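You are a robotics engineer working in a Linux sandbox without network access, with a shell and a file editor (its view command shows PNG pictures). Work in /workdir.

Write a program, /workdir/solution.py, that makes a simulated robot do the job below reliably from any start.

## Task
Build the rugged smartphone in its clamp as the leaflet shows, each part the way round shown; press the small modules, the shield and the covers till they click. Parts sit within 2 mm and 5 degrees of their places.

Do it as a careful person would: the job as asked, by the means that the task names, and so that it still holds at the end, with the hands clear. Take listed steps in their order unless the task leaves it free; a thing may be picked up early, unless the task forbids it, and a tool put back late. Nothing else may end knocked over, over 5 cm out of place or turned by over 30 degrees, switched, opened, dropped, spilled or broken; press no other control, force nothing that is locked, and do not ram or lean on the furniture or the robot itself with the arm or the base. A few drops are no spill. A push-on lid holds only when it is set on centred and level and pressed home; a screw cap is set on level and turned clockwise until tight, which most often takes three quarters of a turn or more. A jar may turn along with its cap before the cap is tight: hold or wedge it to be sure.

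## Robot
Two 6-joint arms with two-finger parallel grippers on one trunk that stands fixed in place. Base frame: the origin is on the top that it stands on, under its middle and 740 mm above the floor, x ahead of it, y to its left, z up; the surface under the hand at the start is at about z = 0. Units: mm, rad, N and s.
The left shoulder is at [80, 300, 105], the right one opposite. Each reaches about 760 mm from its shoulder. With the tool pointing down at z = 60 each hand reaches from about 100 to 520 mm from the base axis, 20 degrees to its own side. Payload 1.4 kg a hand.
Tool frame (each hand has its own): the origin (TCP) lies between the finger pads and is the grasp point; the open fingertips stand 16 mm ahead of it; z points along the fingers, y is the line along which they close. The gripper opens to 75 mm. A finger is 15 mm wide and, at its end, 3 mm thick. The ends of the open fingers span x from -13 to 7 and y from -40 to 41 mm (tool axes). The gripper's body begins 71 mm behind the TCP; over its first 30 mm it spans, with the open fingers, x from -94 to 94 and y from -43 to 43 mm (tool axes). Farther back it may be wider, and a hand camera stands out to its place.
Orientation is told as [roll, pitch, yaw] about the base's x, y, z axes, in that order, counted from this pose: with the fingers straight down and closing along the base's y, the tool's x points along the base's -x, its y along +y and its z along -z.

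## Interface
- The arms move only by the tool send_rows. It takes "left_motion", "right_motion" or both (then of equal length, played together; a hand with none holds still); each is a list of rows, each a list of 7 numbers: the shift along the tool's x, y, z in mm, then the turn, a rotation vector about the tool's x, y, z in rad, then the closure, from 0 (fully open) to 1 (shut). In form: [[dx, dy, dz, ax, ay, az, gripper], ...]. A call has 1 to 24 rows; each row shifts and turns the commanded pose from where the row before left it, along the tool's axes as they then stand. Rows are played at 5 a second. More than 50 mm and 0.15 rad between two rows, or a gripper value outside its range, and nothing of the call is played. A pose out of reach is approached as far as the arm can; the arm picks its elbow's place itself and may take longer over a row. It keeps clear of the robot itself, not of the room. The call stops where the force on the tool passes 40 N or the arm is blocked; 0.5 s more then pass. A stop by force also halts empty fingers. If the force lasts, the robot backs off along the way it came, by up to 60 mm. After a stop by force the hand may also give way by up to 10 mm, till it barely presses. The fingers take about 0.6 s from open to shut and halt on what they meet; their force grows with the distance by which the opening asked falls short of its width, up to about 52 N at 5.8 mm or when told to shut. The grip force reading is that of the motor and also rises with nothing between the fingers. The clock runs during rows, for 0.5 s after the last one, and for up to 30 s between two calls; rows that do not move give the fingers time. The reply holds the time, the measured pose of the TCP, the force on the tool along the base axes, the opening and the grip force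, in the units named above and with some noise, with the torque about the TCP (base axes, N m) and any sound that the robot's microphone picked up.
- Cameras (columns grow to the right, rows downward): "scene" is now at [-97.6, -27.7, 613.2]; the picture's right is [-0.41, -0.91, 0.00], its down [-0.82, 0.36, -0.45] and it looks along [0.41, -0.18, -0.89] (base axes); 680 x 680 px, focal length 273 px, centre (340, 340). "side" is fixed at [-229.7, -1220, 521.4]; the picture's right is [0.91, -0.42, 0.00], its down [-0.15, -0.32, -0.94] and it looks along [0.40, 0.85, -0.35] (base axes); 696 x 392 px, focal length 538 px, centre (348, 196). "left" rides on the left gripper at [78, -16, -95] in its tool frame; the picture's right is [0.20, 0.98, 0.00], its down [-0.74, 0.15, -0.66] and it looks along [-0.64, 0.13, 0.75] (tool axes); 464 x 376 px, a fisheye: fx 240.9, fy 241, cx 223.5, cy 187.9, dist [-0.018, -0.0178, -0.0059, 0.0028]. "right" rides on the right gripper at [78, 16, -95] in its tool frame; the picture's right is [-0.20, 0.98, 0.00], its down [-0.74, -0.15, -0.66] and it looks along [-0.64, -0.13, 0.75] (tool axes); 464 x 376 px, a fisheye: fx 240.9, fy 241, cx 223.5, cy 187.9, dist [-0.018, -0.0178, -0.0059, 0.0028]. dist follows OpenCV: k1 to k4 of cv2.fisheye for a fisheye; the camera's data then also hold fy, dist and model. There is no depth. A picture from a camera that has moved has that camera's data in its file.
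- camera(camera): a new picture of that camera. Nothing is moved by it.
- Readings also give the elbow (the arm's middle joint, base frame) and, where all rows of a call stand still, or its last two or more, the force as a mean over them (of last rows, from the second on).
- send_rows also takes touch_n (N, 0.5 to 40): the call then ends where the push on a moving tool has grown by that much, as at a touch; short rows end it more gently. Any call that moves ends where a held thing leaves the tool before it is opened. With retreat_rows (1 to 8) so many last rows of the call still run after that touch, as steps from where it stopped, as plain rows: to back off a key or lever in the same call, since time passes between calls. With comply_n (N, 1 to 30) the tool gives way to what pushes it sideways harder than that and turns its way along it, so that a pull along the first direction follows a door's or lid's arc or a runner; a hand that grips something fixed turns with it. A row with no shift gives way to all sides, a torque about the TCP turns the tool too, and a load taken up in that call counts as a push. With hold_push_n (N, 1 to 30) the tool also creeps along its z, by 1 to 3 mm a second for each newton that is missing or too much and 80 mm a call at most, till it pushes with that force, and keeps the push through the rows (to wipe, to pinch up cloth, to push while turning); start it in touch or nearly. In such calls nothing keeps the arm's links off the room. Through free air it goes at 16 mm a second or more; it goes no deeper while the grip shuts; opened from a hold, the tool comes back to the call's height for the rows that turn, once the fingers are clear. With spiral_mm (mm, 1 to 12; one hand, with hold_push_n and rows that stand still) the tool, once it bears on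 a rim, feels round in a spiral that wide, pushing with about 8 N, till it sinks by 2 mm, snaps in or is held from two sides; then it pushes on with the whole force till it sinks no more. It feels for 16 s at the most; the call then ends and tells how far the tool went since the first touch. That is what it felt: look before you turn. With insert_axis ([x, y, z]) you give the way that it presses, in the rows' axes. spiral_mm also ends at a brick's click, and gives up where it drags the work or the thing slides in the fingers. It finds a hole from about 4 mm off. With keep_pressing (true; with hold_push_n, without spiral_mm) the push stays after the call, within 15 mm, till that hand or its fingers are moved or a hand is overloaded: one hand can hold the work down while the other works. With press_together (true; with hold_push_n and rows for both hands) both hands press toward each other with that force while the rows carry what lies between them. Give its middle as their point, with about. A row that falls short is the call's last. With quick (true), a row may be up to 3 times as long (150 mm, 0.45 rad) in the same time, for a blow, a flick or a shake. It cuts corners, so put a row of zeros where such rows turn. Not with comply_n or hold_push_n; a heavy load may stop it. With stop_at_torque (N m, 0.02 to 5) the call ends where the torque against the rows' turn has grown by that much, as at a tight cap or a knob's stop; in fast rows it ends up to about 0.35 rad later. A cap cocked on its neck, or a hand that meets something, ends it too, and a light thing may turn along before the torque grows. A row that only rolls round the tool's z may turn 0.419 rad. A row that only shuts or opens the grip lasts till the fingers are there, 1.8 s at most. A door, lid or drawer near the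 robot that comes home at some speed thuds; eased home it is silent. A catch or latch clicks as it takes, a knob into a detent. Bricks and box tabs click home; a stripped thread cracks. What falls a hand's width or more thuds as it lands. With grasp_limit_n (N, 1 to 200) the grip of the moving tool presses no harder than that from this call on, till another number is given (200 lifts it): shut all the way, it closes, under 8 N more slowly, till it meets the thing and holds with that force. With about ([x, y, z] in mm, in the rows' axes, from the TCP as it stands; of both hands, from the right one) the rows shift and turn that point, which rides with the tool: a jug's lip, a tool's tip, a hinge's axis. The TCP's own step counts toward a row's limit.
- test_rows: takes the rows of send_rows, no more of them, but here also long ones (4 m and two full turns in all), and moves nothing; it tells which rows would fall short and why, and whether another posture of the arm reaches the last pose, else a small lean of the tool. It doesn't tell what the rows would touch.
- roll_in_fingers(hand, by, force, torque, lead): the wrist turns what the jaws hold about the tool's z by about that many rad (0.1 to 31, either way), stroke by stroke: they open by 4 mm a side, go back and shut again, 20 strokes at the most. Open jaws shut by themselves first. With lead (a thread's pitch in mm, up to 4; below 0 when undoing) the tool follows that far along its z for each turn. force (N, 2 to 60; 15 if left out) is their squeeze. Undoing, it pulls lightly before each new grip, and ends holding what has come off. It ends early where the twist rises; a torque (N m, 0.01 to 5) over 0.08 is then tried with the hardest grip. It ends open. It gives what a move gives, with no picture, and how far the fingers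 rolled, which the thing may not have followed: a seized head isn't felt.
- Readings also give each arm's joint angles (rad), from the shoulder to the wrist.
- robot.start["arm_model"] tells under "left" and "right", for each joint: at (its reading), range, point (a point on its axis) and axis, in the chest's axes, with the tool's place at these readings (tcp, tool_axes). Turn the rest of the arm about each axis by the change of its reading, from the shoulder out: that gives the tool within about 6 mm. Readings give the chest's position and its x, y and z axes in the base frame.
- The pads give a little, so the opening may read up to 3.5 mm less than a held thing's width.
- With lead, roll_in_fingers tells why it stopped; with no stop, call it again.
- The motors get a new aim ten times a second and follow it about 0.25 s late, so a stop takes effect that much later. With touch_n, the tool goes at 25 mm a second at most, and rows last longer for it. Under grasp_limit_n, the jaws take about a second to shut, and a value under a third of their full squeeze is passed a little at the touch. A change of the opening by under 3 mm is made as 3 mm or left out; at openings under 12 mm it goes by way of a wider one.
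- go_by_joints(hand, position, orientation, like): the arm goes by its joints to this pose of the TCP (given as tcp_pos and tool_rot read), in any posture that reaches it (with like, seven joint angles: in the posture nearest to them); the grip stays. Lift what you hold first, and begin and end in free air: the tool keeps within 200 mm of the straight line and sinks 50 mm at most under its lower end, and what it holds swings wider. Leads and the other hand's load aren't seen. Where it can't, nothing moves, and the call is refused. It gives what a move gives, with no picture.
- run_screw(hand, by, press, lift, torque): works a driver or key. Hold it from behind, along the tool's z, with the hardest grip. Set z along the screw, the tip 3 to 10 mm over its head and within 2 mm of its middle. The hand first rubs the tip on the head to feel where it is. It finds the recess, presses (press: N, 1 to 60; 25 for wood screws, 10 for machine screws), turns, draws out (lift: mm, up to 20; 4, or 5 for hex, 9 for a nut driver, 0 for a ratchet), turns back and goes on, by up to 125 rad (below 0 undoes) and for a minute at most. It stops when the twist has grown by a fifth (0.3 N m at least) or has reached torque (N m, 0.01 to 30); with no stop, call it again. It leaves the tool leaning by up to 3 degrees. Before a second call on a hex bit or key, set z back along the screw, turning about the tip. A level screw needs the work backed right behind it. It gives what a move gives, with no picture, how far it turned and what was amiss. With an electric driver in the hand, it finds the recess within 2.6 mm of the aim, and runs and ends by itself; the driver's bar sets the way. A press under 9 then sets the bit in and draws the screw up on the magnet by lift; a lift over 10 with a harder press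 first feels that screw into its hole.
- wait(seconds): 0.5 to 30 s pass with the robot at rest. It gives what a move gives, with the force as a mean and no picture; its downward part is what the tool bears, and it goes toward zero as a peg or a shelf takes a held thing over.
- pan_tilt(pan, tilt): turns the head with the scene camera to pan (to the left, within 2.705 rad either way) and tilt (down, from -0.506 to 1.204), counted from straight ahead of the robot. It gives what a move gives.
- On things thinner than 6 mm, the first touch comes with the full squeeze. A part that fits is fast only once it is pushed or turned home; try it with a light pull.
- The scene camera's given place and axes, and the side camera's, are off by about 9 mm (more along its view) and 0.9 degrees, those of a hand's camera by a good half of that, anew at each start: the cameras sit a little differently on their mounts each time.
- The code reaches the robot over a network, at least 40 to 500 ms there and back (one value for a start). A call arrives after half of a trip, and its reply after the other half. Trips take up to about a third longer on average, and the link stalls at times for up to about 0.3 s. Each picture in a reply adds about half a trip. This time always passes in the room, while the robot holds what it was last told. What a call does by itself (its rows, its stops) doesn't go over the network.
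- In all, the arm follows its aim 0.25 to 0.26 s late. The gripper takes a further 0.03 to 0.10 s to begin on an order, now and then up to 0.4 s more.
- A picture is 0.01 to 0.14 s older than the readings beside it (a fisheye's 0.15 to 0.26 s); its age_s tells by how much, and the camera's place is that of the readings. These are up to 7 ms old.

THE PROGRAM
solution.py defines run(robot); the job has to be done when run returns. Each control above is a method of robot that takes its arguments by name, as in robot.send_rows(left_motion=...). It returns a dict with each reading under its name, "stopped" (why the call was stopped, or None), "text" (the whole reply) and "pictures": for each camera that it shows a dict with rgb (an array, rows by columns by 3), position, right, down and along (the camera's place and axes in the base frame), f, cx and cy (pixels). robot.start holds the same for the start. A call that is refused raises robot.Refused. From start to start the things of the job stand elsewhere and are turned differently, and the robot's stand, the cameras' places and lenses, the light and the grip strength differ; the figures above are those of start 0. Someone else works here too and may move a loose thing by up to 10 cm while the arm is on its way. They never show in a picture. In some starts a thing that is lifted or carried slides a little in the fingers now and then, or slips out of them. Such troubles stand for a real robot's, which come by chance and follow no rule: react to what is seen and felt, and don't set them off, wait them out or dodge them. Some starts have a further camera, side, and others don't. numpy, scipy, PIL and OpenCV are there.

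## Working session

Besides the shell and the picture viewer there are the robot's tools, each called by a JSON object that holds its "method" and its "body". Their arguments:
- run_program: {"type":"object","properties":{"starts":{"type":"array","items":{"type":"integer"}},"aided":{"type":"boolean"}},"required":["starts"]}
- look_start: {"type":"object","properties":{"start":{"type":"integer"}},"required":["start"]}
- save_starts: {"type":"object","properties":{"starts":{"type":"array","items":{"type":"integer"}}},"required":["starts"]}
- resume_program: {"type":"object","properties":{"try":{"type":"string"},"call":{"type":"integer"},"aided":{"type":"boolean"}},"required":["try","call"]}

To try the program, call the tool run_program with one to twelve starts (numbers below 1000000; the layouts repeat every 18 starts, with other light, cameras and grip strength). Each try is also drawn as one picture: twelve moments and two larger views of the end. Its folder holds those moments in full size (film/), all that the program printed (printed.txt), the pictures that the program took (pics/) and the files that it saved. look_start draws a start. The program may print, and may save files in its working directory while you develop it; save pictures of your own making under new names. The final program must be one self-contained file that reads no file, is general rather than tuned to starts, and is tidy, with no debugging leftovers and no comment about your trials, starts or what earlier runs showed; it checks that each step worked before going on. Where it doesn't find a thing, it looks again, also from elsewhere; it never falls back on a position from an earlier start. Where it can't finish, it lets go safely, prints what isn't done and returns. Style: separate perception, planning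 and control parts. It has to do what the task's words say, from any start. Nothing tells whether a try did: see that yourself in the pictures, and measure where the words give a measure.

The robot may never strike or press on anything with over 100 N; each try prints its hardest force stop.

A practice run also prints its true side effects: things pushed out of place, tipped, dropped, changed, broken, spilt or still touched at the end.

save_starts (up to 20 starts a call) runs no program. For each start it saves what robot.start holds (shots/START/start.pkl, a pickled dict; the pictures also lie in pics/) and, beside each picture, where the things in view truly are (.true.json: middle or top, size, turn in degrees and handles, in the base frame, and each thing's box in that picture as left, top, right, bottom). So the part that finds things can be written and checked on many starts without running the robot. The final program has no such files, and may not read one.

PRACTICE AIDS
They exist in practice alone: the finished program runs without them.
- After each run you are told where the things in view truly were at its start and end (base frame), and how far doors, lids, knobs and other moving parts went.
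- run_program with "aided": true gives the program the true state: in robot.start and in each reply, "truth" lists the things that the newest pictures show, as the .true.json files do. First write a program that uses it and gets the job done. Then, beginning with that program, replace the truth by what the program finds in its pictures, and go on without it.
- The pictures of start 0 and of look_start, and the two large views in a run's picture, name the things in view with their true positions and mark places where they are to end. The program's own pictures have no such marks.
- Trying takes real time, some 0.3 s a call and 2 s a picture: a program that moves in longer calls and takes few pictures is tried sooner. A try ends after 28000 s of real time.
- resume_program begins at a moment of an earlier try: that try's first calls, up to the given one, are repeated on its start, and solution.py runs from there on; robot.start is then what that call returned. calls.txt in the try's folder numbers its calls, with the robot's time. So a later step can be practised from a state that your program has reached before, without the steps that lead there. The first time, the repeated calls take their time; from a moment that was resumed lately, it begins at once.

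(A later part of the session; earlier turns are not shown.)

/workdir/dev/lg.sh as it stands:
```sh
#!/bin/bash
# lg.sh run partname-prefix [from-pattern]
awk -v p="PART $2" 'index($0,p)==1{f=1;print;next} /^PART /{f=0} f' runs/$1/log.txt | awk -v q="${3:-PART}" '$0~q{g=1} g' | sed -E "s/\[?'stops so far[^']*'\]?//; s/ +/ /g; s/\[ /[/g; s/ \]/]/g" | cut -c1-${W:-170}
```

```bash
cd /workdir && W=125 dev/lg.sh 016_start11 "red head" | grep -v "^ fit\|^look\| taken" | head -48; for r in 016_start3 016_start9 016_start11 016_start16; do grep -B1 "^touch" runs/$r/log.txt | grep -v "^--" | paste - - | sed -E 's/.*  ([lr]) t.*n[0-9]+ \[[^]]* ([0-9.]+)\] tip.*F \([^ ]+ [^ ]+ ([-0-9.]+)\).*touch (.*)/\1 d\2 F\3 h\4;/' | tr '\n' ' '; echo; done
```

```text
PART red headphone jack
direct 0.02
MOVE red headphone jack (right y 0) 0.00 place
 l t710.9 n16 [44.12 354.65 -77.93] tip [267.43 437.96 114.55] F (-0.50 -0.90 -1.70) gap 23.70 
 r t715.8 n21 [360.18 145.24 58.15] tip [114.69 -158.03 39.58] F (0.10 -0.40 0.40) gap 19.90 
inspect red headphone jack ((0.52 0.79 0.95 1.00)) (2.36 0.07)
 r t718.1 n2 [0.09 -2.51 26.3] tip [113.65 -159.27 12.] F (-1.10 0.30 0.70) gap 19.90 
 r t722.0 n1 [-0.97 -0.11 0.44] tip [112.63 -161.07 9.86] F (-1.30 -0.60 -0.80) gap 19.90 
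 r t722.9 n1 [-0.95 1.28 -1.05] tip [114.42 -159.16 11.26] F (-0.60 0.00 0.60) gap 19.90 
 r t723.9 n1 [-0.31 -0.56 8.06] tip [115.76 -159.42 3.96] F (-2.30 -0.60 0.00) gap 19.90 
 r t724.8 n1 [0.8 -0.57 0.6] tip [115.67 -159.41 3.26] F (0.00 -0.60 1.30) gap 19.90 
 r t725.7 n1 [0.58 -0.51 0.04] tip [115.61 -159.54 3.14] F (-0.70 0.30 1.80) gap 19.90 
 r t729.7 n1 [0.49 -0.87 9.8] tip [115.39 -159.96 2.22] F (0.50 -0.90 12.20) gap 19.90 
touch 3.42
 r t730.6 n1 [-0.49 0.87 -9.8] tip [115.56 -159.55 3.] F (-0.10 0.80 0.90) gap 19.90 
 r t731.5 n1 [0.74 -0.77 -0.2] tip [114.38 -159.62 2.89] F (1.10 0.90 0.60) gap 19.90 
 r t733.1 n1 [0. 0. 0.] tip [113.1 -160.47 2.66] F (0.10 0.00 -0.30) gap 6.90 
grip red headphone jack [-0.15 0.46 -0.88] -1.10
 r t736.5 n1 [0.16 0.63 -19.97] tip [111.83 -162.51 21.08] F (-0.30 -1.20 -3.20) gap 6.90 
 r t744.7 n23 [-204.28 30.95 3.52] tip [342.67 -34.38 42.84] F (-1.60 -3.20 0.30) gap 6.90 
room 2.00 74.35
 r t747.3 n1 [-0.57 1.4 12.49] tip [343.15 -33.21 30.4] F (-2.30 -2.60 0.20) gap 6.90 
 r t749.6 n1 [0.26 -0.09 5.75] tip [343.47 -31.34 25.46] F (3.50 3.90 0.30) gap 6.90 
 r t750.5 n1 [1.51 0.16 0.54] tip [342.07 -33.16 22.03] F (-0.10 0.10 1.30) gap 6.90 
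 r t751.4 n1 [0.02 -0.65 -1.75] tip [342.69 -34.05 22.11] F (-1.30 0.40 0.30) gap 6.90 
 r t752.4 n1 [-0.48 -0.2 -1.59] tip [343.03 -33.88 23.62] F (2.40 2.80 -1.10) gap 6.90 
 r t755.0 n1 [-0.7 -0.15 -0.7] tip [343.37 -33.64 22.77] F (0.00 0.20 -0.50) gap 6.90 
 r t756.0 n1 [-0.33 0.2 -1.18] tip [343.43 -33.68 23.74] F (-0.60 -1.30 -1.30) gap 6.90 
 r t773.9 n2 [0. 0. 0.] spiral_mm tip [344.97 -34.12 18.3] F (-1.80 -0.30 10.40) gap 6.90 
 r t774.8 n1 [-1.33 -0.97 -13.13] tip [344.47 -33.09 19.39] F (-0.30 1.00 4.50) gap 6.90 
 r t775.7 n1 [-0.58 -0.42 -5.68] tip [344.47 -33.1 20.46] F (-0.90 -0.10 1.70) gap 6.90 
misfit red headphone jack 1.19 0.58 0.72 TRUE [348.0, -19.0] yaw 90.0 tilt 2 z [20.0, 28.0]
 r t779.3 n2 [1.17 1.09 13.91] tip [344.38 -33.31 18.61] F (0.80 2.60 11.20) gap 6.90 
 r t780.5 n2 [1.17 1.09 13.91] tip [344.41 -33.52 16.86] F (0.70 2.60 16.20) gap 6.90 
 r t781.6 n2 [1.17 1.09 13.91] tip [344.36 -34. 15.9] F (-2.80 -0.20 19.20) gap 6.90 
 r t782.7 n2 [1.17 1.09 13.91] tip [344.34 -33.73 14.64] F (-3.70 0.40 25.50) gap 6.90 
 r t783.6 n1 [0.59 0.54 6.95] tip [344.22 -33.77 14.09] F (-3.00 -0.70 28.80) gap 6.90 
 r t784.6 n1 [0.34 0.31 3.97] tip [344.16 -33.64 13.6] F (-3.60 -1.10 29.20) gap 6.90 
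 r t785.5 n1 [0.34 0.31 3.97] tip [343.65 -34.5 12.29] F (-5.00 -0.60 29.90) gap 6.90 
 r t786.4 n1 [0.34 0.31 3.97] tip [342.9 -35.3 10.07] F (-5.60 -0.10 31.60) gap 6.90 
 r t787.9 n4 [-6.29 -5.82 -74.51] tip [345.57 -31.99 20.57] F (-5.40 -5.30 -0.40) gap 6.90 
 r t788.9 n1 [-1.79 -1.56 -10.5] tip [349.99 -27.1 24.5] F (-4.10 -4.90 -1.20) gap 6.90 
room 2.00 74.14
 r t791.1 n1 [7.92 5.57 -5.81] tip [341.41 -30.95 24.77] F (4.10 6.00 0.20) gap 6.90 
 r t792.0 n1 [1.68 -1.34 -4.68] tip [341.9 -34.09 29.67] F (1.20 1.80 0.90) gap 6.90 
 r t792.9 n1 [-0.67 -0.75 -0.57] tip [342.05 -33.71 31.82] F (-1.40 -1.50 -0.70) gap 6.90 
 r t793.9 n1 [-0.38 -0.62 0.75] tip [343.05 -32.81 32.13] F (-3.10 -2.80 -0.10) gap 6.90 
 r t796.1 n1 [0.66 -0.41 7.39] tip [343.93 -32.34 26.48] F (0.30 1.40 1.40) gap 6.90 
l d11.71 F9.90 h2.30; l d9.01 F3.60 h-0.47; r d11.22 F5.20 h0.14; l d9.91 F6.00 h0.62; l d9.33 F8.00 h0.37; l d8.49 F6.00 h0.45; l d9.74 F9.10 h0.89; r d11.14 F4.80 h-0.47; r d11.24 F6.80 h0.44; l d9.5 F4.50 h0.23; l d9.93 F11.60 h1.40; 
l d10.03 F5.00 h-0.57; r d10.43 F7.00 h1.06; r d10.33 F3.80 h-0.95; r d9.72 F7.30 h1.09; r d10.7 F2.90 h-0.06; 
l d10.06 F6.80 h0.14; l d11.4 F3.20 h-0.78; l d14.62 F18.40 h8.52; l d12.17 F15.80 h4.75; l d10.41 F7.90 h0.48; l d10.41 F7.80 h0.79; l d10.03 F5.60 h0.12; r d9.8 F12.20 h3.42; r d13.98 F15.90 h6.52; l d9.58 F7.70 h1.63; 
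l d10.86 F7.20 h0.52; 
```

```bash
cd /workdir && W=135 dev/lg.sh 016_start11 "white ear" | grep -v "^ fit [^w]\| taken\|wider" | head -52; W=135 dev/lg.sh 016_start11 "loudsp" | grep -v "^ fit [^l]\| taken\|wider" | head -26
```

```text
PART white earpiece
direct 0.39
MOVE white earpiece (left x 3) -0.12 place
 l t322.6 n13 [29.51 -37.58 1.97] tip [325.98 110.25 35.36] F (0.90 -1.00 0.50) gap 23.90 
look left white earpiece #159
inspect white earpiece ((0.66 0.80 0.83 1.00)) (0.58 0.00)
 fit white earpiece sup 0.80 n 116 sur 0.1 
 l t324.5 n1 [0. 0. 0.] tip [325.99 111.87 34.9] F (0.90 0.00 0.30) gap 18.10 
 l t325.6 n2 [1.49 0.77 26.97] tip [326.16 111.74 15.54] F (1.30 -0.70 6.50) gap 18.10 
look left white earpiece #162
 fit white earpiece sup 0.81 n 131 sur 0.9 
 l t327.1 n1 [5.32 -1.17 3.24] tip [321.09 115.69 6.9] F (0.00 -0.50 1.80) gap 18.10 
 l t328.1 n1 [-1.54 -0.88 -3.77] tip [321.29 114.93 7.99] F (-3.30 3.60 -0.10) gap 18.10 
 l t329.0 n1 [-0.78 -0.39 -2.37] tip [321.81 114.2 9.58] F (-1.60 1.70 -2.00) gap 18.10 
 l t329.9 n1 [-0.08 -0.19 -1.33] tip [322.19 113.52 10.15] F (1.90 -0.50 0.10) gap 18.10 
 l t330.8 n1 [1.45 -0.02 6.22] tip [321.96 113.44 9.74] F (-2.80 2.20 2.20) gap 18.10 
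 l t331.8 n1 [1.02 0.16 4.67] tip [322.08 113.48 9.78] F (1.70 0.60 8.30) gap 18.10 
 l t332.7 n1 [0.87 0.06 3.76] tip [321.33 114.04 7.72] F (-2.60 3.40 6.70) gap 18.10 
 l t333.6 n1 [0.02 0.05 2.37] tip [321.09 114.12 7.72] F (-3.60 2.00 8.00) gap 18.10 
look left white earpiece #171
 fit white earpiece sup 0.78 n 129 sur 1.2 
 l t335.2 n1 [0.57 0.55 14.62] tip [321.59 114.6 7.34] F (-1.70 -0.20 18.40) gap 18.10 
touch 8.52
 l t336.1 n1 [-0.57 -0.55 -14.62] tip [321.41 114.73 7.65] F (-3.50 1.60 6.90) gap 18.10 
 l t337.0 n1 [-0.25 -0.57 3.91] tip [321.33 114.75 7.57] F (-3.80 1.80 9.90) gap 18.10 
 l t337.9 n1 [-0.24 -0.43 3.08] tip [321.3 114.75 7.56] F (-3.50 3.30 11.50) gap 18.10 
 l t338.9 n1 [-0.15 -0.33 2.44] tip [321.31 114.79 7.56] F (-2.90 1.80 12.90) gap 18.10 
 l t339.8 n1 [-0.15 -0.33 2.29] tip [321.25 114.62 7.48] F (-2.30 3.00 14.30) gap 18.10 
 l t340.7 n1 [-0.13 -0.23 2.24] tip [321.22 114.52 7.46] F (-3.60 1.90 16.40) gap 18.10 
 l t341.7 n1 [-0.11 -0.18 2.23] tip [321.39 114.34 7.15] F (-3.20 3.90 17.10) gap 18.10 
 l t342.6 n1 [-0.06 -0.14 2.03] tip [321.44 114.81 7.41] F (-3.60 2.20 20.10) gap 18.10 
 l t343.5 n1 [-0.14 -0.4 2.2] tip [321.02 114.27 7.41] F (-4.10 2.50 20.80) gap 18.10 
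 l t344.4 n1 [-0.15 0.02 2.21] tip [321.03 114.28 7.34] F (-3.30 3.30 21.40) gap 18.10 
 l t345.3 n1 [-0.16 0.01 2.16] tip [320.9 114.24 7.31] F (-4.00 2.90 22.80) gap 18.10 
 l t346.4 n1 [-0.16 0.08 2.15] tip [320.96 113.96 7.21] F (-2.80 2.20 25.20) gap 18.10 
 l t347.3 n1 [-0.08 0.18 2.07] tip [321. 113.95 7.12] F (-5.70 2.60 25.10) gap 18.10 
 l t348.8 n1 [0. 0. 0.] tip [321.49 114.47 6.42] F (-1.60 2.60 25.00) gap 0.00 
 l t349.9 n1 [0. 0. 0.] tip [319.47 110.8 6.92] F (-4.70 2.90 25.50) gap 17.80 
look left white earpiece #188
 fit white earpiece sup 0.77 n 105 sur 13.4 
 l t351.5 n1 [-0.2 6.44 3.54] tip [318.94 111.76 5.56] F (-6.40 1.10 26.00) gap 17.60 
 l t352.4 n1 [-0.74 4.28 1.42] tip [319.25 112.68 4.96] F (-6.20 1.10 26.70) gap 17.60 
 l t353.4 n1 [-0.78 2.89 0.8] tip [319.37 112.88 4.86] F (-5.80 -0.50 28.10) gap 17.60 
 l t354.4 n1 [-0.74 2.58 0.69] tip [319.4 113.23 4.85] F (-6.10 -1.70 28.70) gap 17.60 
 l t355.4 n1 [-0.81 2.42 0.69] tip [319.72 113.19 4.31] F (-6.70 -2.50 29.70) gap 17.40 
 l t356.3 n1 [-0.71 2.33 0.36] tip [319.5 113.18 4.26] F (-7.80 -0.30 27.60) gap 17.40 
 l t357.2 n1 [-0.79 2.4 0.34] tip [319.75 113.06 4.31] F (-7.40 -3.30 28.70) gap 17.40 
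 l t358.1 n1 [-0.65 2.37 0.35] tip [319.72 112.89 4.22] F (-10.00 -1.70 27.90) gap 17.40 
 l t359.0 n1 [-0.61 2.45 0.29] tip [319.82 112.9 4.31] F (-8.70 -4.10 28.70) gap 17.20 
 l t360.1 n1 [-0.57 2.4 0.34] tip [319.56 112.96 4.22] F (-10.60 -1.10 27.90) gap 17.20 
 l t361.0 n1 [-0.68 2.46 0.29] tip [319.88 112.91 4.26] F (-10.00 -5.20 30.40) gap 17.20 
 l t361.9 n1 [-0.53 2.35 0.3] tip [319.99 112.91 4.15] F (-9.30 -4.40 29.80) gap 17.20 
PART loudspeaker
direct 0.27
MOVE loudspeaker (right x 3) -0.12 place
 r t966.3 n19 [85.39 -38.86 -13.85] tip [310.09 -110.28 25.67] F (0.60 0.90 1.80) gap 48.10 
look right loudspeaker #583
inspect loudspeaker ((0.48 0.82 1.00 1.00)) (0.52 0.01)
 fit loudspeaker sup 0.82 n 391 sur 1.8 
 r t968.1 n2 [4.71 -2.08 26.05] tip [312.08 -109.16 6.86] F (-1.70 -0.50 4.60) gap 48.10 
look right loudspeaker #585
 fit loudspeaker sup 0.80 n 417 sur 10.2 
 r t969.6 n1 [5.58 -10.12 -6.41] tip [308.16 -113.59 8.2] F (2.70 1.70 1.60) gap 48.10 
 r t970.6 n1 [2.45 -3.9 -4.1] tip [300.02 -119.03 8.7] F (1.30 0.20 -0.20) gap 48.10 
 r t971.5 n1 [-1.21 1.72 -2.53] tip [300.15 -120.25 8.95] F (1.00 0.60 -1.00) gap 48.10 
 r t972.5 n1 [-0.88 2.18 -2.27] tip [301.02 -118.88 10.95] F (2.50 3.00 -0.10) gap 48.10 
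 r t973.5 n1 [-0.6 1.34 -1.06] tip [301.27 -118.46 12.] F (-2.40 -2.50 -0.30) gap 48.10 
 r t974.4 n1 [-0.46 1.06 -0.44] tip [302.14 -117.67 12.55] F (-0.70 2.10 -0.40) gap 48.10 
 r t975.3 n1 [0.78 0.83 8.33] tip [304.07 -115.48 8.62] F (0.00 -0.10 0.30) gap 48.10 
 r t976.2 n1 [0.97 -1.44 3.44] tip [303.8 -114.76 7.44] F (-2.80 -3.70 1.70) gap 48.10 
 r t977.1 n1 [0.36 -1.51 2.04] tip [303.66 -115.13 7.52] F (-0.50 -0.50 2.80) gap 48.10 
 r t978.1 n1 [0.39 -1.17 1.96] tip [303.85 -115.54 7.36] F (1.20 0.60 5.50) gap 48.10 
look right loudspeaker #596
 fit loudspeaker sup 0.22 n 399 sur 0.5 REJECTED
inspect loudspeaker ((0.34 0.81 1.00 0.99)) (6.83 0.03)
 fit loudspeaker sup 0.22 n 399 sur 0.5 REJECTED
 r t979.7 n1 [2.29 -0.86 13.98] tip [304.03 -115.07 5.84] F (2.20 0.30 15.90) gap 48.10 
touch 6.52
```

```bash
cd /workdir && wc -l src/* dev/hooks.py && cat src/a_*.py src/b_*.py
```

```text
   124 src/a_geometry.py
   155 src/b_shapes.py
   309 src/c_vision.py
   241 src/d_world.py
   137 src/e_find.py
   208 src/f_sight.py
   312 src/g_plan.py
   109 src/h_hand.py
   385 src/i_job.py
    45 dev/hooks.py
  2025 total
import collections
import functools
import itertools
import re

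import cv2
import numpy as np
from scipy import ndimage
from scipy.spatial import ConvexHull

# ======================================================================================
# Geometry. Poses are 4 x 4 matrices, twists are [shift in mm, rotation vector in rad].
# ======================================================================================

DEG = np.pi / 180
UP = np.array([0.0, 0.0, 1.0])
DOWN = np.diag([-1.0, 1.0, -1.0])


def rotation(vector):
    return cv2.Rodrigues(np.asarray(vector, float))[0]


def rotation_vector(matrix):
    skew = 0.5 * np.array([matrix[2, 1] - matrix[1, 2], matrix[0, 2] - matrix[2, 0], matrix[1, 0] - matrix[0, 1]])
    sine, cosine = np.linalg.norm(skew), 0.5 * (np.trace(matrix) - 1)
    if cosine < -0.9:
        return cv2.Rodrigues(np.ascontiguousarray(matrix))[0].ravel()
    return skew * (np.arctan2(sine, cosine) / sine if sine > 1e-12 else 1.0)


def pose(position=(0, 0, 0), axes=np.eye(3)):
    result = np.eye(4)
    result[:3, :3], result[:3, 3] = axes, position
    return result


def flat_pose(x, y, yaw=0.0, z=0.0):
    return pose((x, y, z), rotation((0, 0, yaw)))


def from_twist(twist):
    return pose(twist[:3], rotation(twist[3:]))


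def to_twist(matrix):
    return np.concatenate([matrix[:3, 3], rotation_vector(matrix[:3, :3])])


def inverse(matrix):
    return pose(-matrix[:3, :3].T @ matrix[:3, 3], matrix[:3, :3].T)


def moved(matrix, points):
    return np.asarray(points) @ matrix[:3, :3].T + matrix[:3, 3]


def shifted(matrix, shift):
    return pose(matrix[:3, 3] + shift, matrix[:3, :3])


def screw(axis, point, angle):
    """The motion that turns everything about an axis through a point."""
    turn = rotation(axis * angle)
    return pose(point - turn @ point, turn)


def adjoint(matrix):
    """Takes a twist given in the frame of a pose to the frame that the pose is given in."""
    turn, (x, y, z) = matrix[:3, :3], matrix[:3, 3]
    return np.block([[turn, np.array([[0, -z, y], [z, 0, -x], [-y, x, 0]]) @ turn], [np.zeros((3, 3)), turn]])


def yaw_of(matrix):
    return np.arctan2(matrix[1, 0], matrix[0, 0])


def levelled(matrix):
    return flat_pose(matrix[0, 3], matrix[1, 3], yaw_of(matrix), matrix[2, 3])


def apart(first, second):
    """The distance and the angle between two poses."""
    twist = to_twist(inverse(first) @ second)
    return np.linalg.norm(twist[:3]), np.linalg.norm(twist[3:])


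def wrapped(angle, period=2 * np.pi):
    return (angle + period / 2) % period - period / 2


def orthonormal(matrix):
    u, _, v = np.linalg.svd(matrix)
    return u @ v


def unit(vectors):
    return vectors / np.maximum(np.linalg.norm(vectors, axis=-1, keepdims=True), 1e-12)


def rectangle(width, depth, x=0.0, y=0.0, radius=0.0):
    """Outline of a rectangle, with rounded corners if a radius is given."""
    points = []
    for quarter, (sx, sy) in enumerate(((1, 1), (-1, 1), (-1, -1), (1, -1))):
        for angle in (quarter + np.linspace(0, 1, 4 if radius else 1)) * np.pi / 2:
            points.append((x + sx * (width / 2 - radius) + radius * np.cos(angle),
                           y + sy * (depth / 2 - radius) + radius * np.sin(angle)))
    return np.array(points)


def square(width):
    return rectangle(width, width)


def circle(diameter, x=0.0, y=0.0, corners=12):
    angles = (np.arange(corners) + 0.5) * 2 * np.pi / corners
    radius = diameter / (1 + np.cos(np.pi / corners))
    return np.stack([x + radius * np.cos(angles), y + radius * np.sin(angles)], 1)


def prism(outline, bottom, top):
    return np.array([(x, y, z) for z in (bottom, top) for x, y in outline], float)


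# ======================================================================================
# What the things look like. Each thing's frame has its origin in the middle of its foot;
# x runs along the phone toward its speaker end and y away from the robot, as in the leaflet.
# ======================================================================================

TABLE = np.array([112.0, 148.0, 178.0])
FLOOR = 18.0
LEAFLET_WIDTH, LEAFLET_HEIGHT, LEAFLET_LEAN = 420.0, 297.0, 26.8 * DEG


def solid(outline, top, colour, bottom=0.0, trust=1.0):
    return prism(outline, bottom, top), colour, trust


def label(outline, height, colour, trust=1.0):
    return solid(outline, height, colour, height - 0.1, trust)


def marked(outline, top, colour, *marks, bottom=0.0):
    """A solid with marks, each an outline and a colour, printed one over the other on its top."""
    return [solid(outline, top, colour, bottom)] + [
        label(mark, top + 0.01 * (layer + 1), paint) for layer, (mark, paint) in enumerate(marks)]


def lens(diameter, x, y):
    return (circle(diameter, x, y), (170, 170, 172)), (circle(diameter - 3.0, x, y), (42, 45, 62))


def stripes(count, pitch, outline, colour):
    return [(outline + np.multiply(pitch, index - (count - 1) / 2), colour) for index in range(count)]


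def ring(outer, inner, top, colour, bottom=0.0, trust=1.0):
    return [solid([outer[i - 1], outer[i], inner[i], inner[i - 1]], top, colour, bottom, trust) for i in range(len(outer))]


def cover_outline(width, depth, radius, side):
    """A cover for one end of the phone: the two corners on that side are round."""
    rounded, sharp = rectangle(width, depth, radius=radius), rectangle(width, depth)
    return np.vstack([rounded[rounded[:, 0] * side > 0], sharp[sharp[:, 0] * side < 0]])


SOLIDS = {
    "large black camera": [
        solid(square(15.8), 7.5, (52, 52, 52), 1.1),
        *marked(circle(13.8), 9.1, (50, 50, 50), (circle(7.8), (52, 54, 72)), bottom=5)],
    "small teal camera": [
        solid(square(9.9), 7.6, (30, 125, 120), 1.0),
        *marked(circle(7.8), 8.9, (45, 45, 48), (circle(6.0), (52, 54, 72)), bottom=5)],
    "white earpiece": marked(rectangle(12.0, 9.0), 7.2, (205, 205, 200), (rectangle(7.8, 3.8), (45, 45, 45)), bottom=0.7),
    "gold camera": [
        solid(square(13.0), 7.6, (180, 145, 70), 1.4),
        *marked(circle(10.8), 9.0, (45, 45, 48), (circle(8.1), (52, 54, 72)), bottom=5)],
    "green main board": [
        solid([(12.0, 22.1), (3.0, 31.2), (-12.1, 31.1), (-12.1, -31.5), (12.0, -31.4)], 1.5, (45, 105, 65), 0.1),
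        *marked(rectangle(16.7, 30.9, 0, -7.3), 7.1, (170, 172, 175), (rectangle(13.7, 27.7, 0, -7.0), (45, 105, 65)),
                (rectangle(12.3, 13.3, 0, -1.2), (52, 52, 52)), (rectangle(10.6, 8.2, 0, -15.0), (52, 52, 52)), bottom=1.3),
        solid(rectangle(10.1, 12.3, -4.0, 20.0), 2.8, (52, 52, 52), 2),
        solid(rectangle(16.0, 2.9, 0, -27.5), 3.2, (205, 205, 200), 2)],
    "copper shield": [solid(rectangle(20.2, 34.5), 5.8, (160, 95, 55), -0.3)],
    "red headphone jack": marked(rectangle(14.9, 7.9), 7.1, (185, 55, 42), *stripes(3, (4.0, 0), rectangle(1.8, 6.0), (175, 130, 60)), bottom=0.8),
    "blue charging module": [
        solid(rectangle(13.1, 22.3), 1.3, (35, 52, 105)),
        solid(rectangle(12.5, 14.6), 6.5, (45, 95, 185))],
    "loudspeaker": marked(rectangle(35.7, 23.7), 8.3, (72, 72, 74), (rectangle(20.4, 15.5), (185, 185, 188)),
                          (rectangle(16.0, 11.0), (48, 48, 48)), bottom=0.9),
    "silver buzzer": marked(rectangle(19.4, 9.5), 6.6, (170, 172, 178), (rectangle(10.0, 7.1), (135, 75, 165)), bottom=0.6),
    "yellow card reader": marked(square(16.0), 6.9, (205, 178, 55), (square(12.1), (165, 168, 175)), bottom=1.0),
    "silver battery": marked(rectangle(54.2, 64.7), 8.8, (185, 185, 187), (rectangle(54.4, 7.4, 0, 28.3), (45, 95, 185)), bottom=0.0),
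    "black camera cover": [
        solid(cover_outline(56.1, 78.5, 7.4, -1), 8.2, (48, 48, 50), 1.4),
        *marked(rectangle(21.8, 55.7, -14.2, 6.5, 5.1), 14.2, (72, 73, 78),
                *lens(15.5, -14.1, 23.2), *lens(12.5, -14.1, 3.6), *lens(9.4, -14.1, -12.5))],
    "grey speaker cover": [
        solid(cover_outline(49.6, 78.3, 7.6, 1), 8.2, (92, 95, 103), 0.9),
        *marked(rectangle(24.2, 54.7, -1.0, 3.1, 4.3), 13.6, (80, 83, 90),
                *stripes(5, (0, 3.4), rectangle(15.9, 1.4, -1.0, 17.7), (45, 46, 48)))],
    "orange battery door": [
        solid(rectangle(58.0, 78.3), 8.3, (205, 100, 42), 0.9),
        solid(rectangle(17.8, 44.2, 0, 0, 4.0), 13.1, (58, 58, 58))],
}


class Part:
    """place is the middle of its foot in the phone's frame. turns counts the ways round that look the same.

    Each grip is (axis that the fingers close along, x, y, width, height of the fingertips over the foot).
    depth is how far the part sinks between what surrounds its place; squeeze is the grip's force."""

    def __init__(self, name, place, turns, grips, kind="module", depth=2.0, squeeze=35):
        self.name, self.turns, self.grips, self.depth, self.squeeze = name, turns, grips, depth, squeeze
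        self.clicks, self.module = kind != "loose", kind == "module"
        self.places = [pose(place) @ flat_pose(0, 0, turn * 2 * np.pi / turns) for turn in range(turns)]
        self.corners = np.concatenate([points for points, _, _ in SOLIDS[name]])
        self.size = np.r_[np.ptp(self.corners[:, :2], axis=0), self.corners[:, 2].max()]
        self.radius = np.hypot(*self.size[:2]) / 2

    def misfit(self, in_phone):
        """How far the part is from its place: its corners sideways, its middle upward, and its lean."""
        error = min((inverse(place) @ in_phone for place in self.places), key=lambda each: abs(yaw_of(each)))
        foot = prism(rectangle(*self.size[:2]), 0, 0)
        return np.abs(moved(error, foot) - foot)[:, :2].max(), error[2, 3], np.arccos(min(error[2, 2], 1.0))


def across(width, depth, height=3.2):
    return [("x", 0, 0, width, height), ("y", 0, 0, depth, height)]


# In the order of the leaflet's steps.
PARTS = {part.name: part for part in (
    Part("large black camera", (-68, 23, FLOOR), 4, across(16, 16)),
    Part("small teal camera", (-68, -12.5, FLOOR), 4, across(10, 10)),
    Part("white earpiece", (-68, -27.5, FLOOR), 2, across(12, 9)),
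    Part("gold camera", (-68, 3.5, FLOOR), 4, across(13, 13)),
    Part("green main board", (-43, 0, FLOOR), 1, [("x", 0, -4, 17, 3.8), ("y", 0, -7, 31, 4.2)], "loose"),
    Part("copper shield", (-43, -7, FLOOR + 3), 2, across(21, 35, 2.2), "cover", depth=4.2),
    Part("red headphone jack", (69, -27, FLOOR), 2, across(15, 8)),
    Part("blue charging module", (70, -7, FLOOR), 2, across(12, 15)),
    Part("loudspeaker", (56, 20, FLOOR), 2, across(36, 24, 3.7)),
    Part("silver buzzer", (47, -26, FLOOR), 2, across(20, 10)),
    Part("yellow card reader", (46, -5, FLOOR), 4, across(16, 16)),
    Part("silver battery", (3, 0, FLOOR), 1, across(54, 64, 4.5), "loose", squeeze=22),
    Part("black camera cover", (-54, 0, 21), 1, [("x", -14, 0, 22, 9.8), ("y", -14, 6.5, 56, 9.8)], "cover"),
    Part("grey speaker cover", (57, 0, 21), 1, [("x", -1, 0, 24, 9.8), ("y", 0, 3, 55, 9.8)], "cover"),
    Part("orange battery door", (3, 0, 21), 2, [("x", 0, 0, 18, 9.6), ("y", 0, 0, 44, 9.6)], "cover", depth=7.5))}


def phone_solids():
    """The empty phone in its clamp; the frame's origin is on the table under the phone's middle."""
    inner = rectangle(158.5, 72.1, radius=5)
    solids = [solid(rectangle(245.4, 86.9), 6.7, (150, 150, 152), trust=0.15),
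              *[solid(rectangle(14, 53.8, side * 89.2), 17.9, (42, 88, 158), 6.7) for side in (1, -1)],
              solid(rectangle(5, 16, 107), 22, (150, 150, 152), 6.7, trust=0),
              solid(rectangle(8, 12, 118), 23, (40, 40, 40), 11, trust=0),
              solid(inner, FLOOR, (100, 102, 107), 14, trust=0),
              *ring(rectangle(164.5, 78.1, radius=8), inner, 22, (45, 46, 48), 14, trust=0.4),
              label(rectangle(17.8, 41.9, -43, -3, 1.5), FLOOR + 0.1, (152, 92, 50)),
              label(rectangle(49.7, 59.9, 3.05, 0, 1.5), FLOOR + 0.1, (57, 59, 65))]
    for part in PARTS.values():
        x, y, _ = part.places[0][:3, 3]
        if part.module:
            solids += [label(rectangle(6.6, 3.8, x, y), FLOOR + 0.14, (45, 45, 45)),
                       label(rectangle(3.8, 1.7, x, y), FLOOR + 0.24, (190, 165, 90))]
    return solids


# Three cross sections of a finger in the tool's frame, from its tip back; y counts from the pad outward.
FINGER = np.array([[(6.5, -0.1, 13.5), (-3.5, -0.3, 12.7), (6.7, 2.6, 13.8), (-3.5, 2.4, 12.7)],
                   [(9.9, 0.3, -2.2), (-14.5, -0.1, 2.1), (7.5, 6.3, -9.8), (-9.8, 5.9, 2.0)],
                   [(18.8, 3.3, -61.3), (-52.7, 2.4, -41.5), (6.4, 25.9, -57.3), (-41.7, 27.0, -45.5)]])


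def finger_solids(gap):
    return [((FINGER[i:i + 2].reshape(-1, 3) + (0, gap / 2, 0)) * (1, side, 1), (52, 54, 56), 1.0)
            for side in (1, -1) for i in (0, 1)]
```

```bash
cd /workdir && cat src/h_*.py
```

```text
# ======================================================================================
# Control: one hand
# ======================================================================================

FULL_GAP = 75.0
PAD_GIVE = 1.1
STIFFNESS = 0.55
STILL = np.zeros(6)


class Hand:
    """Moves a hand to true poses. command is the pose that the motors were last told."""

    def __init__(self, robot, world, name):
        self.robot, self.world, self.name = robot, world, name
        self.command, self.closure, self.reply = world.postures[name].tool, 0.0, robot.start

    def tool(self):
        return self.world.where(self.name)

    def gap(self):
        return self.world.gaps[self.name]

    def push(self):
        """The force with which the tool bears down."""
        return self.reply[self.name + "_contact_force"][2]

    def send(self, rows, **options):
        """Play twists from the commanded pose on; tells whether all of them were played."""
        for first in range(0, len(rows), 24):
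            batch = rows[first:first + 24]
            self.reply = self.robot.send_rows(
                **{self.name + "_motion": [[*map(float, row), self.closure] for row in batch]}, **options)
            self.world.read(self.name, self.reply)
            self.world.sounds += re.findall("snap|pop", str(self.reply.get("heard")))
            CALL(self, batch, options)
            if self.reply["stopped"] or "out of reach" in self.reply["text"]:
                self.command = self.world.postures[self.name].tool
                return False
            for row in batch:
                self.command = self.command @ from_twist(row)
        return True

    def play(self, commands, step=45.0, **options):
        rows, before = [], self.command
        for command in commands:
            twist = to_twist(inverse(before) @ command)
            count = int(max(np.linalg.norm(twist[:3]) / step, np.linalg.norm(twist[3:]) / 0.145)) + 1
            between = [before @ from_twist(twist * i / count) for i in range(count + 1)]
            rows += [to_twist(inverse(a) @ b) for a, b in zip(between, between[1:])]
            before = command
        return self.send(rows, **options)

    def shift(self, vector, **options):
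        return self.play([shifted(self.command, vector)], **options)

    def follow(self, poses, **options):
        """Go through true poses, as far as the model of the arm's errors tells."""
        chain = self.world.chains[self.name]
        angles = [self.world.angles_for(self.name, tool) for tool in poses]
        return self.play([chain.forward(each)[0] for each in angles if each is not None], **options)

    def nudge(self, target, gain=1.0):
        """Move the command by what the tool lacks of a true pose."""
        return self.play([self.command @ from_twist(gain * to_twist(inverse(self.tool()) @ target))], 20.0)

    def settle(self, target, sideways, upward, radius=25.0, tries=12):
        """Nudge the hand, whose joints stick and jump, till what lies within a radius of its tips is near enough."""
        for attempt in range(tries):
            tool = self.tool()
            shift, turn = tip_of(tool) - tip_of(target), radius * rotation_vector(tool[:3, :3] @ target[:3, :3].T)
            if max(np.hypot(*shift[:2]), 1.6 * abs(turn[2])) <= sideways and max(abs(shift[2]), np.hypot(*turn[:2])) <= upward:
                return True
            if not self.nudge(target, max(0.8 ** attempt, 0.6)):
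                break
        return False

    def touch_down(self):
        """Go down till the tool doesn't follow any more."""
        for _ in range(4):
            height = tip_of(self.tool())[2]
            if not self.shift(-6 * UP) or height - tip_of(self.tool())[2] < 3 or self.push() > 5:
                break

    def feel_in(self):
        """Let the robot feel a part into its place, and take the push off again."""
        self.send([STILL] * 2, hold_push_n=12, spiral_mm=2.5, insert_axis=list(map(float, self.command[:3, :3].T @ -UP)))
        if not self.reply["stopped"]:
            for _ in range(4):
                if self.push() > 3:
                    self.shift(0.7 * UP * self.push() / STIFFNESS)
            self.command = self.world.postures[self.name].tool

    def bear_down(self, force):
        """Push harder and harder, till something snaps or the force is reached, and come back."""
        start, heard = self.command, len(self.world.sounds)
        for _ in range(10):
            lack = force - self.push()
            if lack <= 0 or not self.shift(-UP * np.clip(0.7 * lack / STIFFNESS, 4, 14), step=8.0) or self.world.sounds[heard:]:
                break
        self.play([start], 20.0)

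    def relax(self):
        """Command the pose that the tool has, so that it pushes on nothing."""
        self.play([self.world.postures[self.name].tool])

    def set_gap(self, gap, **options):
        self.closure = float(np.clip(1 - gap / FULL_GAP, 0, 1))
        return self.send([STILL], **options)
```

```bash
cd /workdir && cat src/i_*.py
```

```text
# ======================================================================================
# Control: the job
# ======================================================================================

PRESS_FORCE = 31.0


class Setback(Exception):
    """A step didn't work; the job goes on from how things stand."""


class Unfinished(Exception):
    """The job can't go on."""


class Job:
    """One hand works at a time, while the other is parked."""

    def __init__(self, robot):
        self.robot, self.world, self.working = robot, World(robot.start), None
        self.sight, self.planner = Sight(robot, self.world), Planner(self.world)
        self.hands = {name: Hand(robot, self.world, name) for name in HANDS}
        self.clicked, self.hold, self.taken_from = set(), None, None

    # ---- Getting about

    def travel(self, hand, tool, gap=None):
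        if self.working not in (None, hand):
            self.park(self.working)
        self.working = hand
        if gap is not None:
            hand.closure = 1 - min(gap, FULL_GAP) / FULL_GAP
        for _ in range(3):
            room = Room(self.world, hand.name)
            route = room.route(hand.tool(), room.eased(tool, 0.02), max(gap or 0, hand.gap()))
            arrived = hand.follow(route + route[-1:])
            self.check_grip(hand)
            if arrived:
                return
        raise Setback("the way is blocked")

    def park(self, hand):
        self.working = hand
        self.travel(hand, parked(hand.name))
        self.working = None

    def rise(self, hand, height):
        room = Room(self.world, hand.name)
        hand.follow([room.eased(shifted(hand.tool(), UP * height), 0.02)], step=20.0)

    # ---- Looking

    def find_clamp(self):
        """Find the phone with the head's camera, turning the head if need be."""
        for pan, tilt in ((None, None), (0.0, 1.05), (0.5, 1.05), (-0.5, 1.05), (0.0, 0.8)):
            if pan is not None:
                self.robot.pan_tilt(pan=pan, tilt=tilt)
            picture = self.sight.take("scene")
            likeness, place = find_phone(picture, picture.pose)
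            NOTE("phone", likeness, place[:2, 3])
            if likeness > 0.45:
                self.world.set("phone", place, on_table(15, 0.04))
                self.world.leaflet = find_leaflet([(picture, picture.pose)], place)
                return picture
        raise Unfinished("the phone in its clamp was not found")

    def get_bearings(self):
        """Find the phone and the leaflet, and learn the errors of the arms and cameras from views of the phone."""
        world, sight = self.world, self.sight
        lenses = {name: Picture(self.robot.start["pictures"][name], name) for name in HANDS}
        for name, hand in self.hands.items():
            sight.measure(lenses[name], name, 0.4)
            self.park(hand)
        overview, views = self.find_clamp(), []
        for name, hand in self.hands.items():
            for tool in self.planner.phone_views(name):
                self.travel(hand, tool)
                if "phone" in sight.look(name):
                    views.append((sight.picture, inverse(world.expect(sight.picture, "phone")[0])))
        if len(views) < 2:
            raise Unfinished("the phone could not be made out from near by")
        sight.measure(overview, "phone", 0.3)
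        views.append((overview, inverse(world.expect(overview, "phone")[0])))
        phone = world.where("phone")
        world.leaflet = find_leaflet([(picture, phone @ camera) for picture, camera in views], phone)
        sight.scenery = scenery(world.leaflet, world.chains)
        self.planner.prepare_views(lenses, sight.scenery)

    def search(self, names, centre, spread, limit):
        """Look over the table, first around a point, till the parts are found; tells whether they are."""
        views = self.planner.search_views(centre, spread, self.working and self.working.name)
        for name, tool in itertools.islice(views, limit):
            self.travel(self.hands[name], tool, 0)
            self.sight.look(name)
            if set(names) <= set(self.world.things()):
                return True
        return False

    def find_again(self, part):
        known = part.name in self.world.values
        centre = self.world.where(part.name if known else "phone")[:3, 3]
        if known:
            self.world.set(part.name, flat_pose(*centre[:2]), on_table(50, 1))
            self.world.lost.add(part.name)
        if not self.search([part.name], centre, 70 if known else 400, 30):
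            raise Unfinished(f"the {part.name} was not found")

    # ---- Handling a part

    def held_by(self, hand):
        return next((PARTS[name] for name in self.world.things() if self.world.holder[name] == hand.name), None)

    def check_grip(self, hand):
        part = self.held_by(hand)
        if part and hand.gap() < 4:
            self.world.hand_over(part.name, None)
            self.world.lost.add(part.name)
            self.rise(hand, 15)
            raise Setback(f"the {part.name} slipped out of the fingers")

    def watch(self, hand, part, shift=0.0, turn=0.0):
        """Measure what is around a part in the hand, and the part itself if it may have slid and swung by so much."""
        self.check_grip(hand)
        self.world.loosen(part.name, self.world.play(part.name, shift, turn))
        return part.name in self.sight.look(hand.name, part.name, anew=shift > 0)

    def keep_in_sight(self, hand, part, anew=False):
        if part.name not in self.sight.look(hand.name, part.name, anew):
            raise Setback(f"the {part.name} is not where it was")

    def approach(self, move):
        """Bring the open fingers over a part; tells whether it still lies as the move needs it."""
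        world, name, hold, hand = self.world, move.part.name, move.hold, self.hands[move.hold.hand]
        before = world.where(name)
        self.travel(hand, shifted(levelled(before) @ hold.tool, 35 * UP), hold.width + 12)
        self.keep_in_sight(hand, move.part, anew=True)
        shift, turn = apart(before, world.where(name))
        room, tool = Room(world, hand.name, name), levelled(world.where(name)) @ hold.tool
        least = hold.width + (2 if world.holder[name] else PICK_PLAY)
        if turn > 0.2 or shift > 12 or (shift > 1.5 and room.cost(tool, least) == np.inf):
            return False
        gaps = np.arange(min(hold.width + 12, FULL_GAP), least, -3)
        gap = next((gap for gap in gaps if room.around_fingers(tool, gap) > 1), least)
        if gap < hand.gap() - 2:
            hand.set_gap(gap)
        return True

    def feel_table(self, hand):
        """Learn how high the open fingertips truly are by touching the table with them."""
        start = hand.command
        hand.shift(-UP * (tip_of(hand.tool())[2] + 7))
        corners = TIP + prism(rectangle(2 * TIP_HALF_WIDTH, hand.gap()), 0, 0)
        heights, sunk = moved(hand.tool(), corners)[:, 2], -0.1 * max(hand.push(), 0)
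        NOTE("touch", heights.min() - sunk)
        if abs(heights.min() - sunk) < 2.5:
            self.world.touch(hand.name, corners[heights < heights.min() + 0.3].mean(0), sunk, 0.35)
        hand.play([start])

    def grip(self, hand, part, hold):
        """Shut the fingers on a part; tells whether they hold it as meant."""
        world = self.world
        hand.set_gap(0, grasp_limit_n=part.squeeze)
        if abs(hand.gap() - hold.width + PAD_GIVE) > 2.2:
            return False
        world.hand_over(part.name, hand.name)
        world.values[part.name] = hold.centred(world.values[part.name])
        world.forget(part.name, (world.play(part.name, 1, 1) == 0) * np.repeat((0.3, 0.012), 3))
        world.loosen(part.name, world.play(part.name, 1, 0) * (0.6, 0.6, 0, 0, 0, 0))
        self.watch(hand, part, 0.15, 0.01)
        tip = tip_of(inverse(world.values[part.name])) - tip_of(hold.tool)
        NOTE("grip", part.name, tip, hand.gap() - hold.width)
        return np.hypot(*tip[:2]) < 2.5 and -1.1 < tip[2] < min(part.size[2] - hold.height - 1.8, 2.0)

    def pick(self, move):
        world, part, hold, hand = self.world, move.part, move.hold, self.hands[move.hold.hand]

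        def at(lift):
            return shifted(levelled(world.where(part.name)) @ hold.tool, UP * lift)

        surface, opening, self.hold = world.holder[part.name], hand.gap(), hold
        if not surface:
            self.taken_from = levelled(world.where(part.name))
        hover = (part.size[2] + 4 - hold.height) + (3 if surface else 0)
        hand.follow([at(hover)], step=20.0)
        self.keep_in_sight(hand, part)
        hand.settle(at(hover), 1.0, 2.0)
        hand.settle(at(0), 1.2, 1.5, tries=4)
        self.keep_in_sight(hand, part)
        if not surface and opening > part.size["xy".index(hold.side[1])] + 5:
            self.feel_table(hand)
        for _ in range(3):
            hand.settle(at(0), min(1.0, (opening - hold.width) / 3), 0.5)
            if self.grip(hand, part, hold):
                self.rise(hand, 20)
                self.watch(hand, part, 0.2, 0.015)
                return
            world.hand_over(part.name, surface)
            hand.set_gap(opening)
            world.loosen(part.name, on_table(0.7, 0.03))
            self.keep_in_sight(hand, part)
        self.rise(hand, 25)
        world.loosen(part.name, on_table(3, 0.2))
        self.planner.setbacks[part.name, hold.side] += 1
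        raise Setback(f"no good grip on the {part.name}")

    def release(self, hand, part, surface):
        """Open as far as there is room, and lift the fingers off."""
        world = self.world
        world.hand_over(part.name, surface)
        width = hand.gap() + PAD_GIVE
        room = Room(world, hand.name, part.name).around_fingers(hand.tool(), width)
        hand.set_gap(width + np.clip(2 * room, 3, 8))
        self.rise(hand, 20)
        world.loosen(part.name, [0.7, 0.7, 0.7, 0.03, 0.03, 0.03])

    def lay_down(self, hand, part, spot):
        world = self.world

        def at(lift):
            return shifted(spot, UP * lift) @ inverse(world.values[part.name])

        self.travel(hand, at(25))
        self.watch(hand, part)
        hand.settle(at(6), 2.0, 2.0)
        hand.nudge(at(0))
        hand.touch_down()
        self.check_grip(hand)
        world.touch(part.name, np.zeros(3), -0.1 * max(hand.push(), 0), 0.7)
        hand.relax()
        self.release(hand, part, None)
        self.sight.lay(part.name)
        self.sight.look(hand.name, part.name)

    def lies_in_place(self, part):
        """Whether a part lies in its place as the pictures tell; one that has not clicked yet stands a little higher."""
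        aside, above, lean = part.misfit(inverse(self.world.where("phone")) @ self.world.where(part.name))
        NOTE("misfit", part.name, aside, above, lean / DEG)
        return aside < 1.4 and above + 0.5 * lean * part.radius < (2.2 if part.clicks else 1.3)

    def listen(self, part):
        """Note whether a part has clicked home, or come loose again, since this was last asked."""
        for sound in self.world.sounds:
            (self.clicked.add if sound == "snap" else self.clicked.discard)(part.name)
        self.world.sounds.clear()
        return part.name in self.clicked

    def insert(self, move):
        """Set the part in the hand into its place and press it there; tells whether it went in."""
        world, part, hand = self.world, move.part, self.hands[move.hold.hand]

        def at(lift):
            return shifted(world.where("phone") @ move.place, UP * lift) @ inverse(world.values[part.name])

        self.travel(hand, at(part.depth + 18))
        self.watch(hand, part)
        radius, pressed = max(part.radius, 20), 0
        for _ in range(5):
            room = Room(world, hand.name, part.name)
            NOTE("room", room.around_fingers(at(0), move.hold.width), room.around_arm(at(0), 0.01))
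            if room.around_fingers(at(0), move.hold.width) < -1.5 or room.around_arm(at(0), 0.01) < -5:
                return False
            hand.settle(at(part.depth + 9), 1.0, 2.0)
            self.watch(hand, part)
            hand.settle(at(part.depth + 3), 0.8, 1.2)
            self.watch(hand, part)
            hand.settle(at(part.depth + 2.5), 0.55, 1.0, radius)
            self.check_grip(hand)
            world.sounds.clear()
            hand.feel_in()
            if self.listen(part):
                return True
            self.watch(hand, part, 0.3, 0.02)
            if self.lies_in_place(part):
                if not part.clicks:
                    return True
                hand.bear_down(PRESS_FORCE)
                pressed += 1
                if self.listen(part) or pressed == 2:
                    return True
            self.rise(hand, part.depth + 8)
            self.watch(hand, part, 0.3, 0.02)
        return False

    def deliver(self, move):
        """Take the part in the hand where the move says, or else back to the table."""
        part, hand = move.part, self.hands[move.hold.hand]
        if move.spot is not None:
            self.planner.setbacks[part.name, "detour"] += 1
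            self.lay_down(hand, part, move.spot)
        elif self.insert(move):
            self.release(hand, part, "phone")
            if self.listen(part):
                self.world.set(part.name, move.place, [0.4, 0.4, 0.3, 0.01, 0.01, 0.02], "phone")
            self.sight.look(hand.name, part.name)
        else:
            self.planner.setbacks[part.name, move.hold.side] += 1
            self.unload()

    def press(self, part):
        """Press on a part that lies in its place with the shut fingertips."""
        world, hold = self.world, self.planner.pressing(part, self.working and self.working.name)
        if not hold:
            raise Unfinished(f"there is no room to press the {part.name}")
        hand = self.hands[hold.hand]
        self.planner.setbacks[part.name, "press", hold.side] += 1
        self.planner.setbacks[part.name, "press"] += 1

        def at(lift):
            return shifted(levelled(world.where(part.name)) @ hold.tool, UP * lift)

        shift, turn = apart(hand.tool(), at(15))
        if hand is self.working and shift < 25 and turn < 0.3:
            hand.set_gap(0)
        else:
            self.travel(hand, at(15), 0)
        hand.settle(at(8), 1.5, 2.0)
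        self.sight.look(hand.name, part.name)
        hand.settle(at(2.5), 0.8, 1.5)
        hand.bear_down(PRESS_FORCE)
        self.listen(part)
        self.rise(hand, 18)
        world.loosen(part.name, [0.5, 0.5, 0.7, 0.03, 0.03, 0.02])
        self.sight.look(hand.name, part.name)

    def unload(self):
        """Lay a part that a hand still holds on a free spot of the table."""
        part = self.working and self.held_by(self.working)
        if part:
            spot = self.planner.spot_for(part, self.hold)
            self.lay_down(self.working, part, self.taken_from if spot is None else spot)

    # ---- The steps of the leaflet

    def advance(self, part):
        """Do the next thing that a part needs; tells whether it needs nothing more."""
        world, setbacks = self.world, self.planner.setbacks
        self.unload()
        if part.name not in world.things():
            self.find_again(part)
        if world.holder[part.name] == "phone":
            in_place = self.lies_in_place(part)
            if part.name in self.clicked or in_place and not part.clicks:
                return True
            if in_place and setbacks[part.name, "press"] < 2:
                self.press(part)
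                return False
            setbacks[part.name, "press"] = 0
        move = self.planner.next_move(part)
        if not move:
            raise Unfinished(f"no way was found to handle the {part.name}")
        NOTE("MOVE", move.part.name, move.hold.side, move.hold.tilt, "spot" if move.place is None else "place")
        if self.approach(move):
            self.pick(move)
            self.deliver(move)
        return False

    def build(self):
        self.get_bearings()
        self.search(PARTS, self.world.where("phone")[:3, 3], 300, 24)
        for part in PARTS.values():
            NOTE("PART", part.name)
            for _ in range(14):
                try:
                    if self.advance(part):
                        break
                except Setback as setback:
                    print(f"Setback: {setback}.")
                    NOTE("SETBACK", setback)
            else:
                raise Unfinished(f"the {part.name} would not go into its place")
            self.world.seated.add(part.name)

    def finish(self):
        if self.working:
            self.park(self.working)


def run(robot):
    job = Job(robot)
    try:
        job.build()
        print("The phone is built.")
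    except (Unfinished, Setback, robot.Refused) as reason:
        print(f"Stopped: {reason}. Not done:", ", ".join(name for name in PARTS if name not in job.world.seated))
    job.finish()
```

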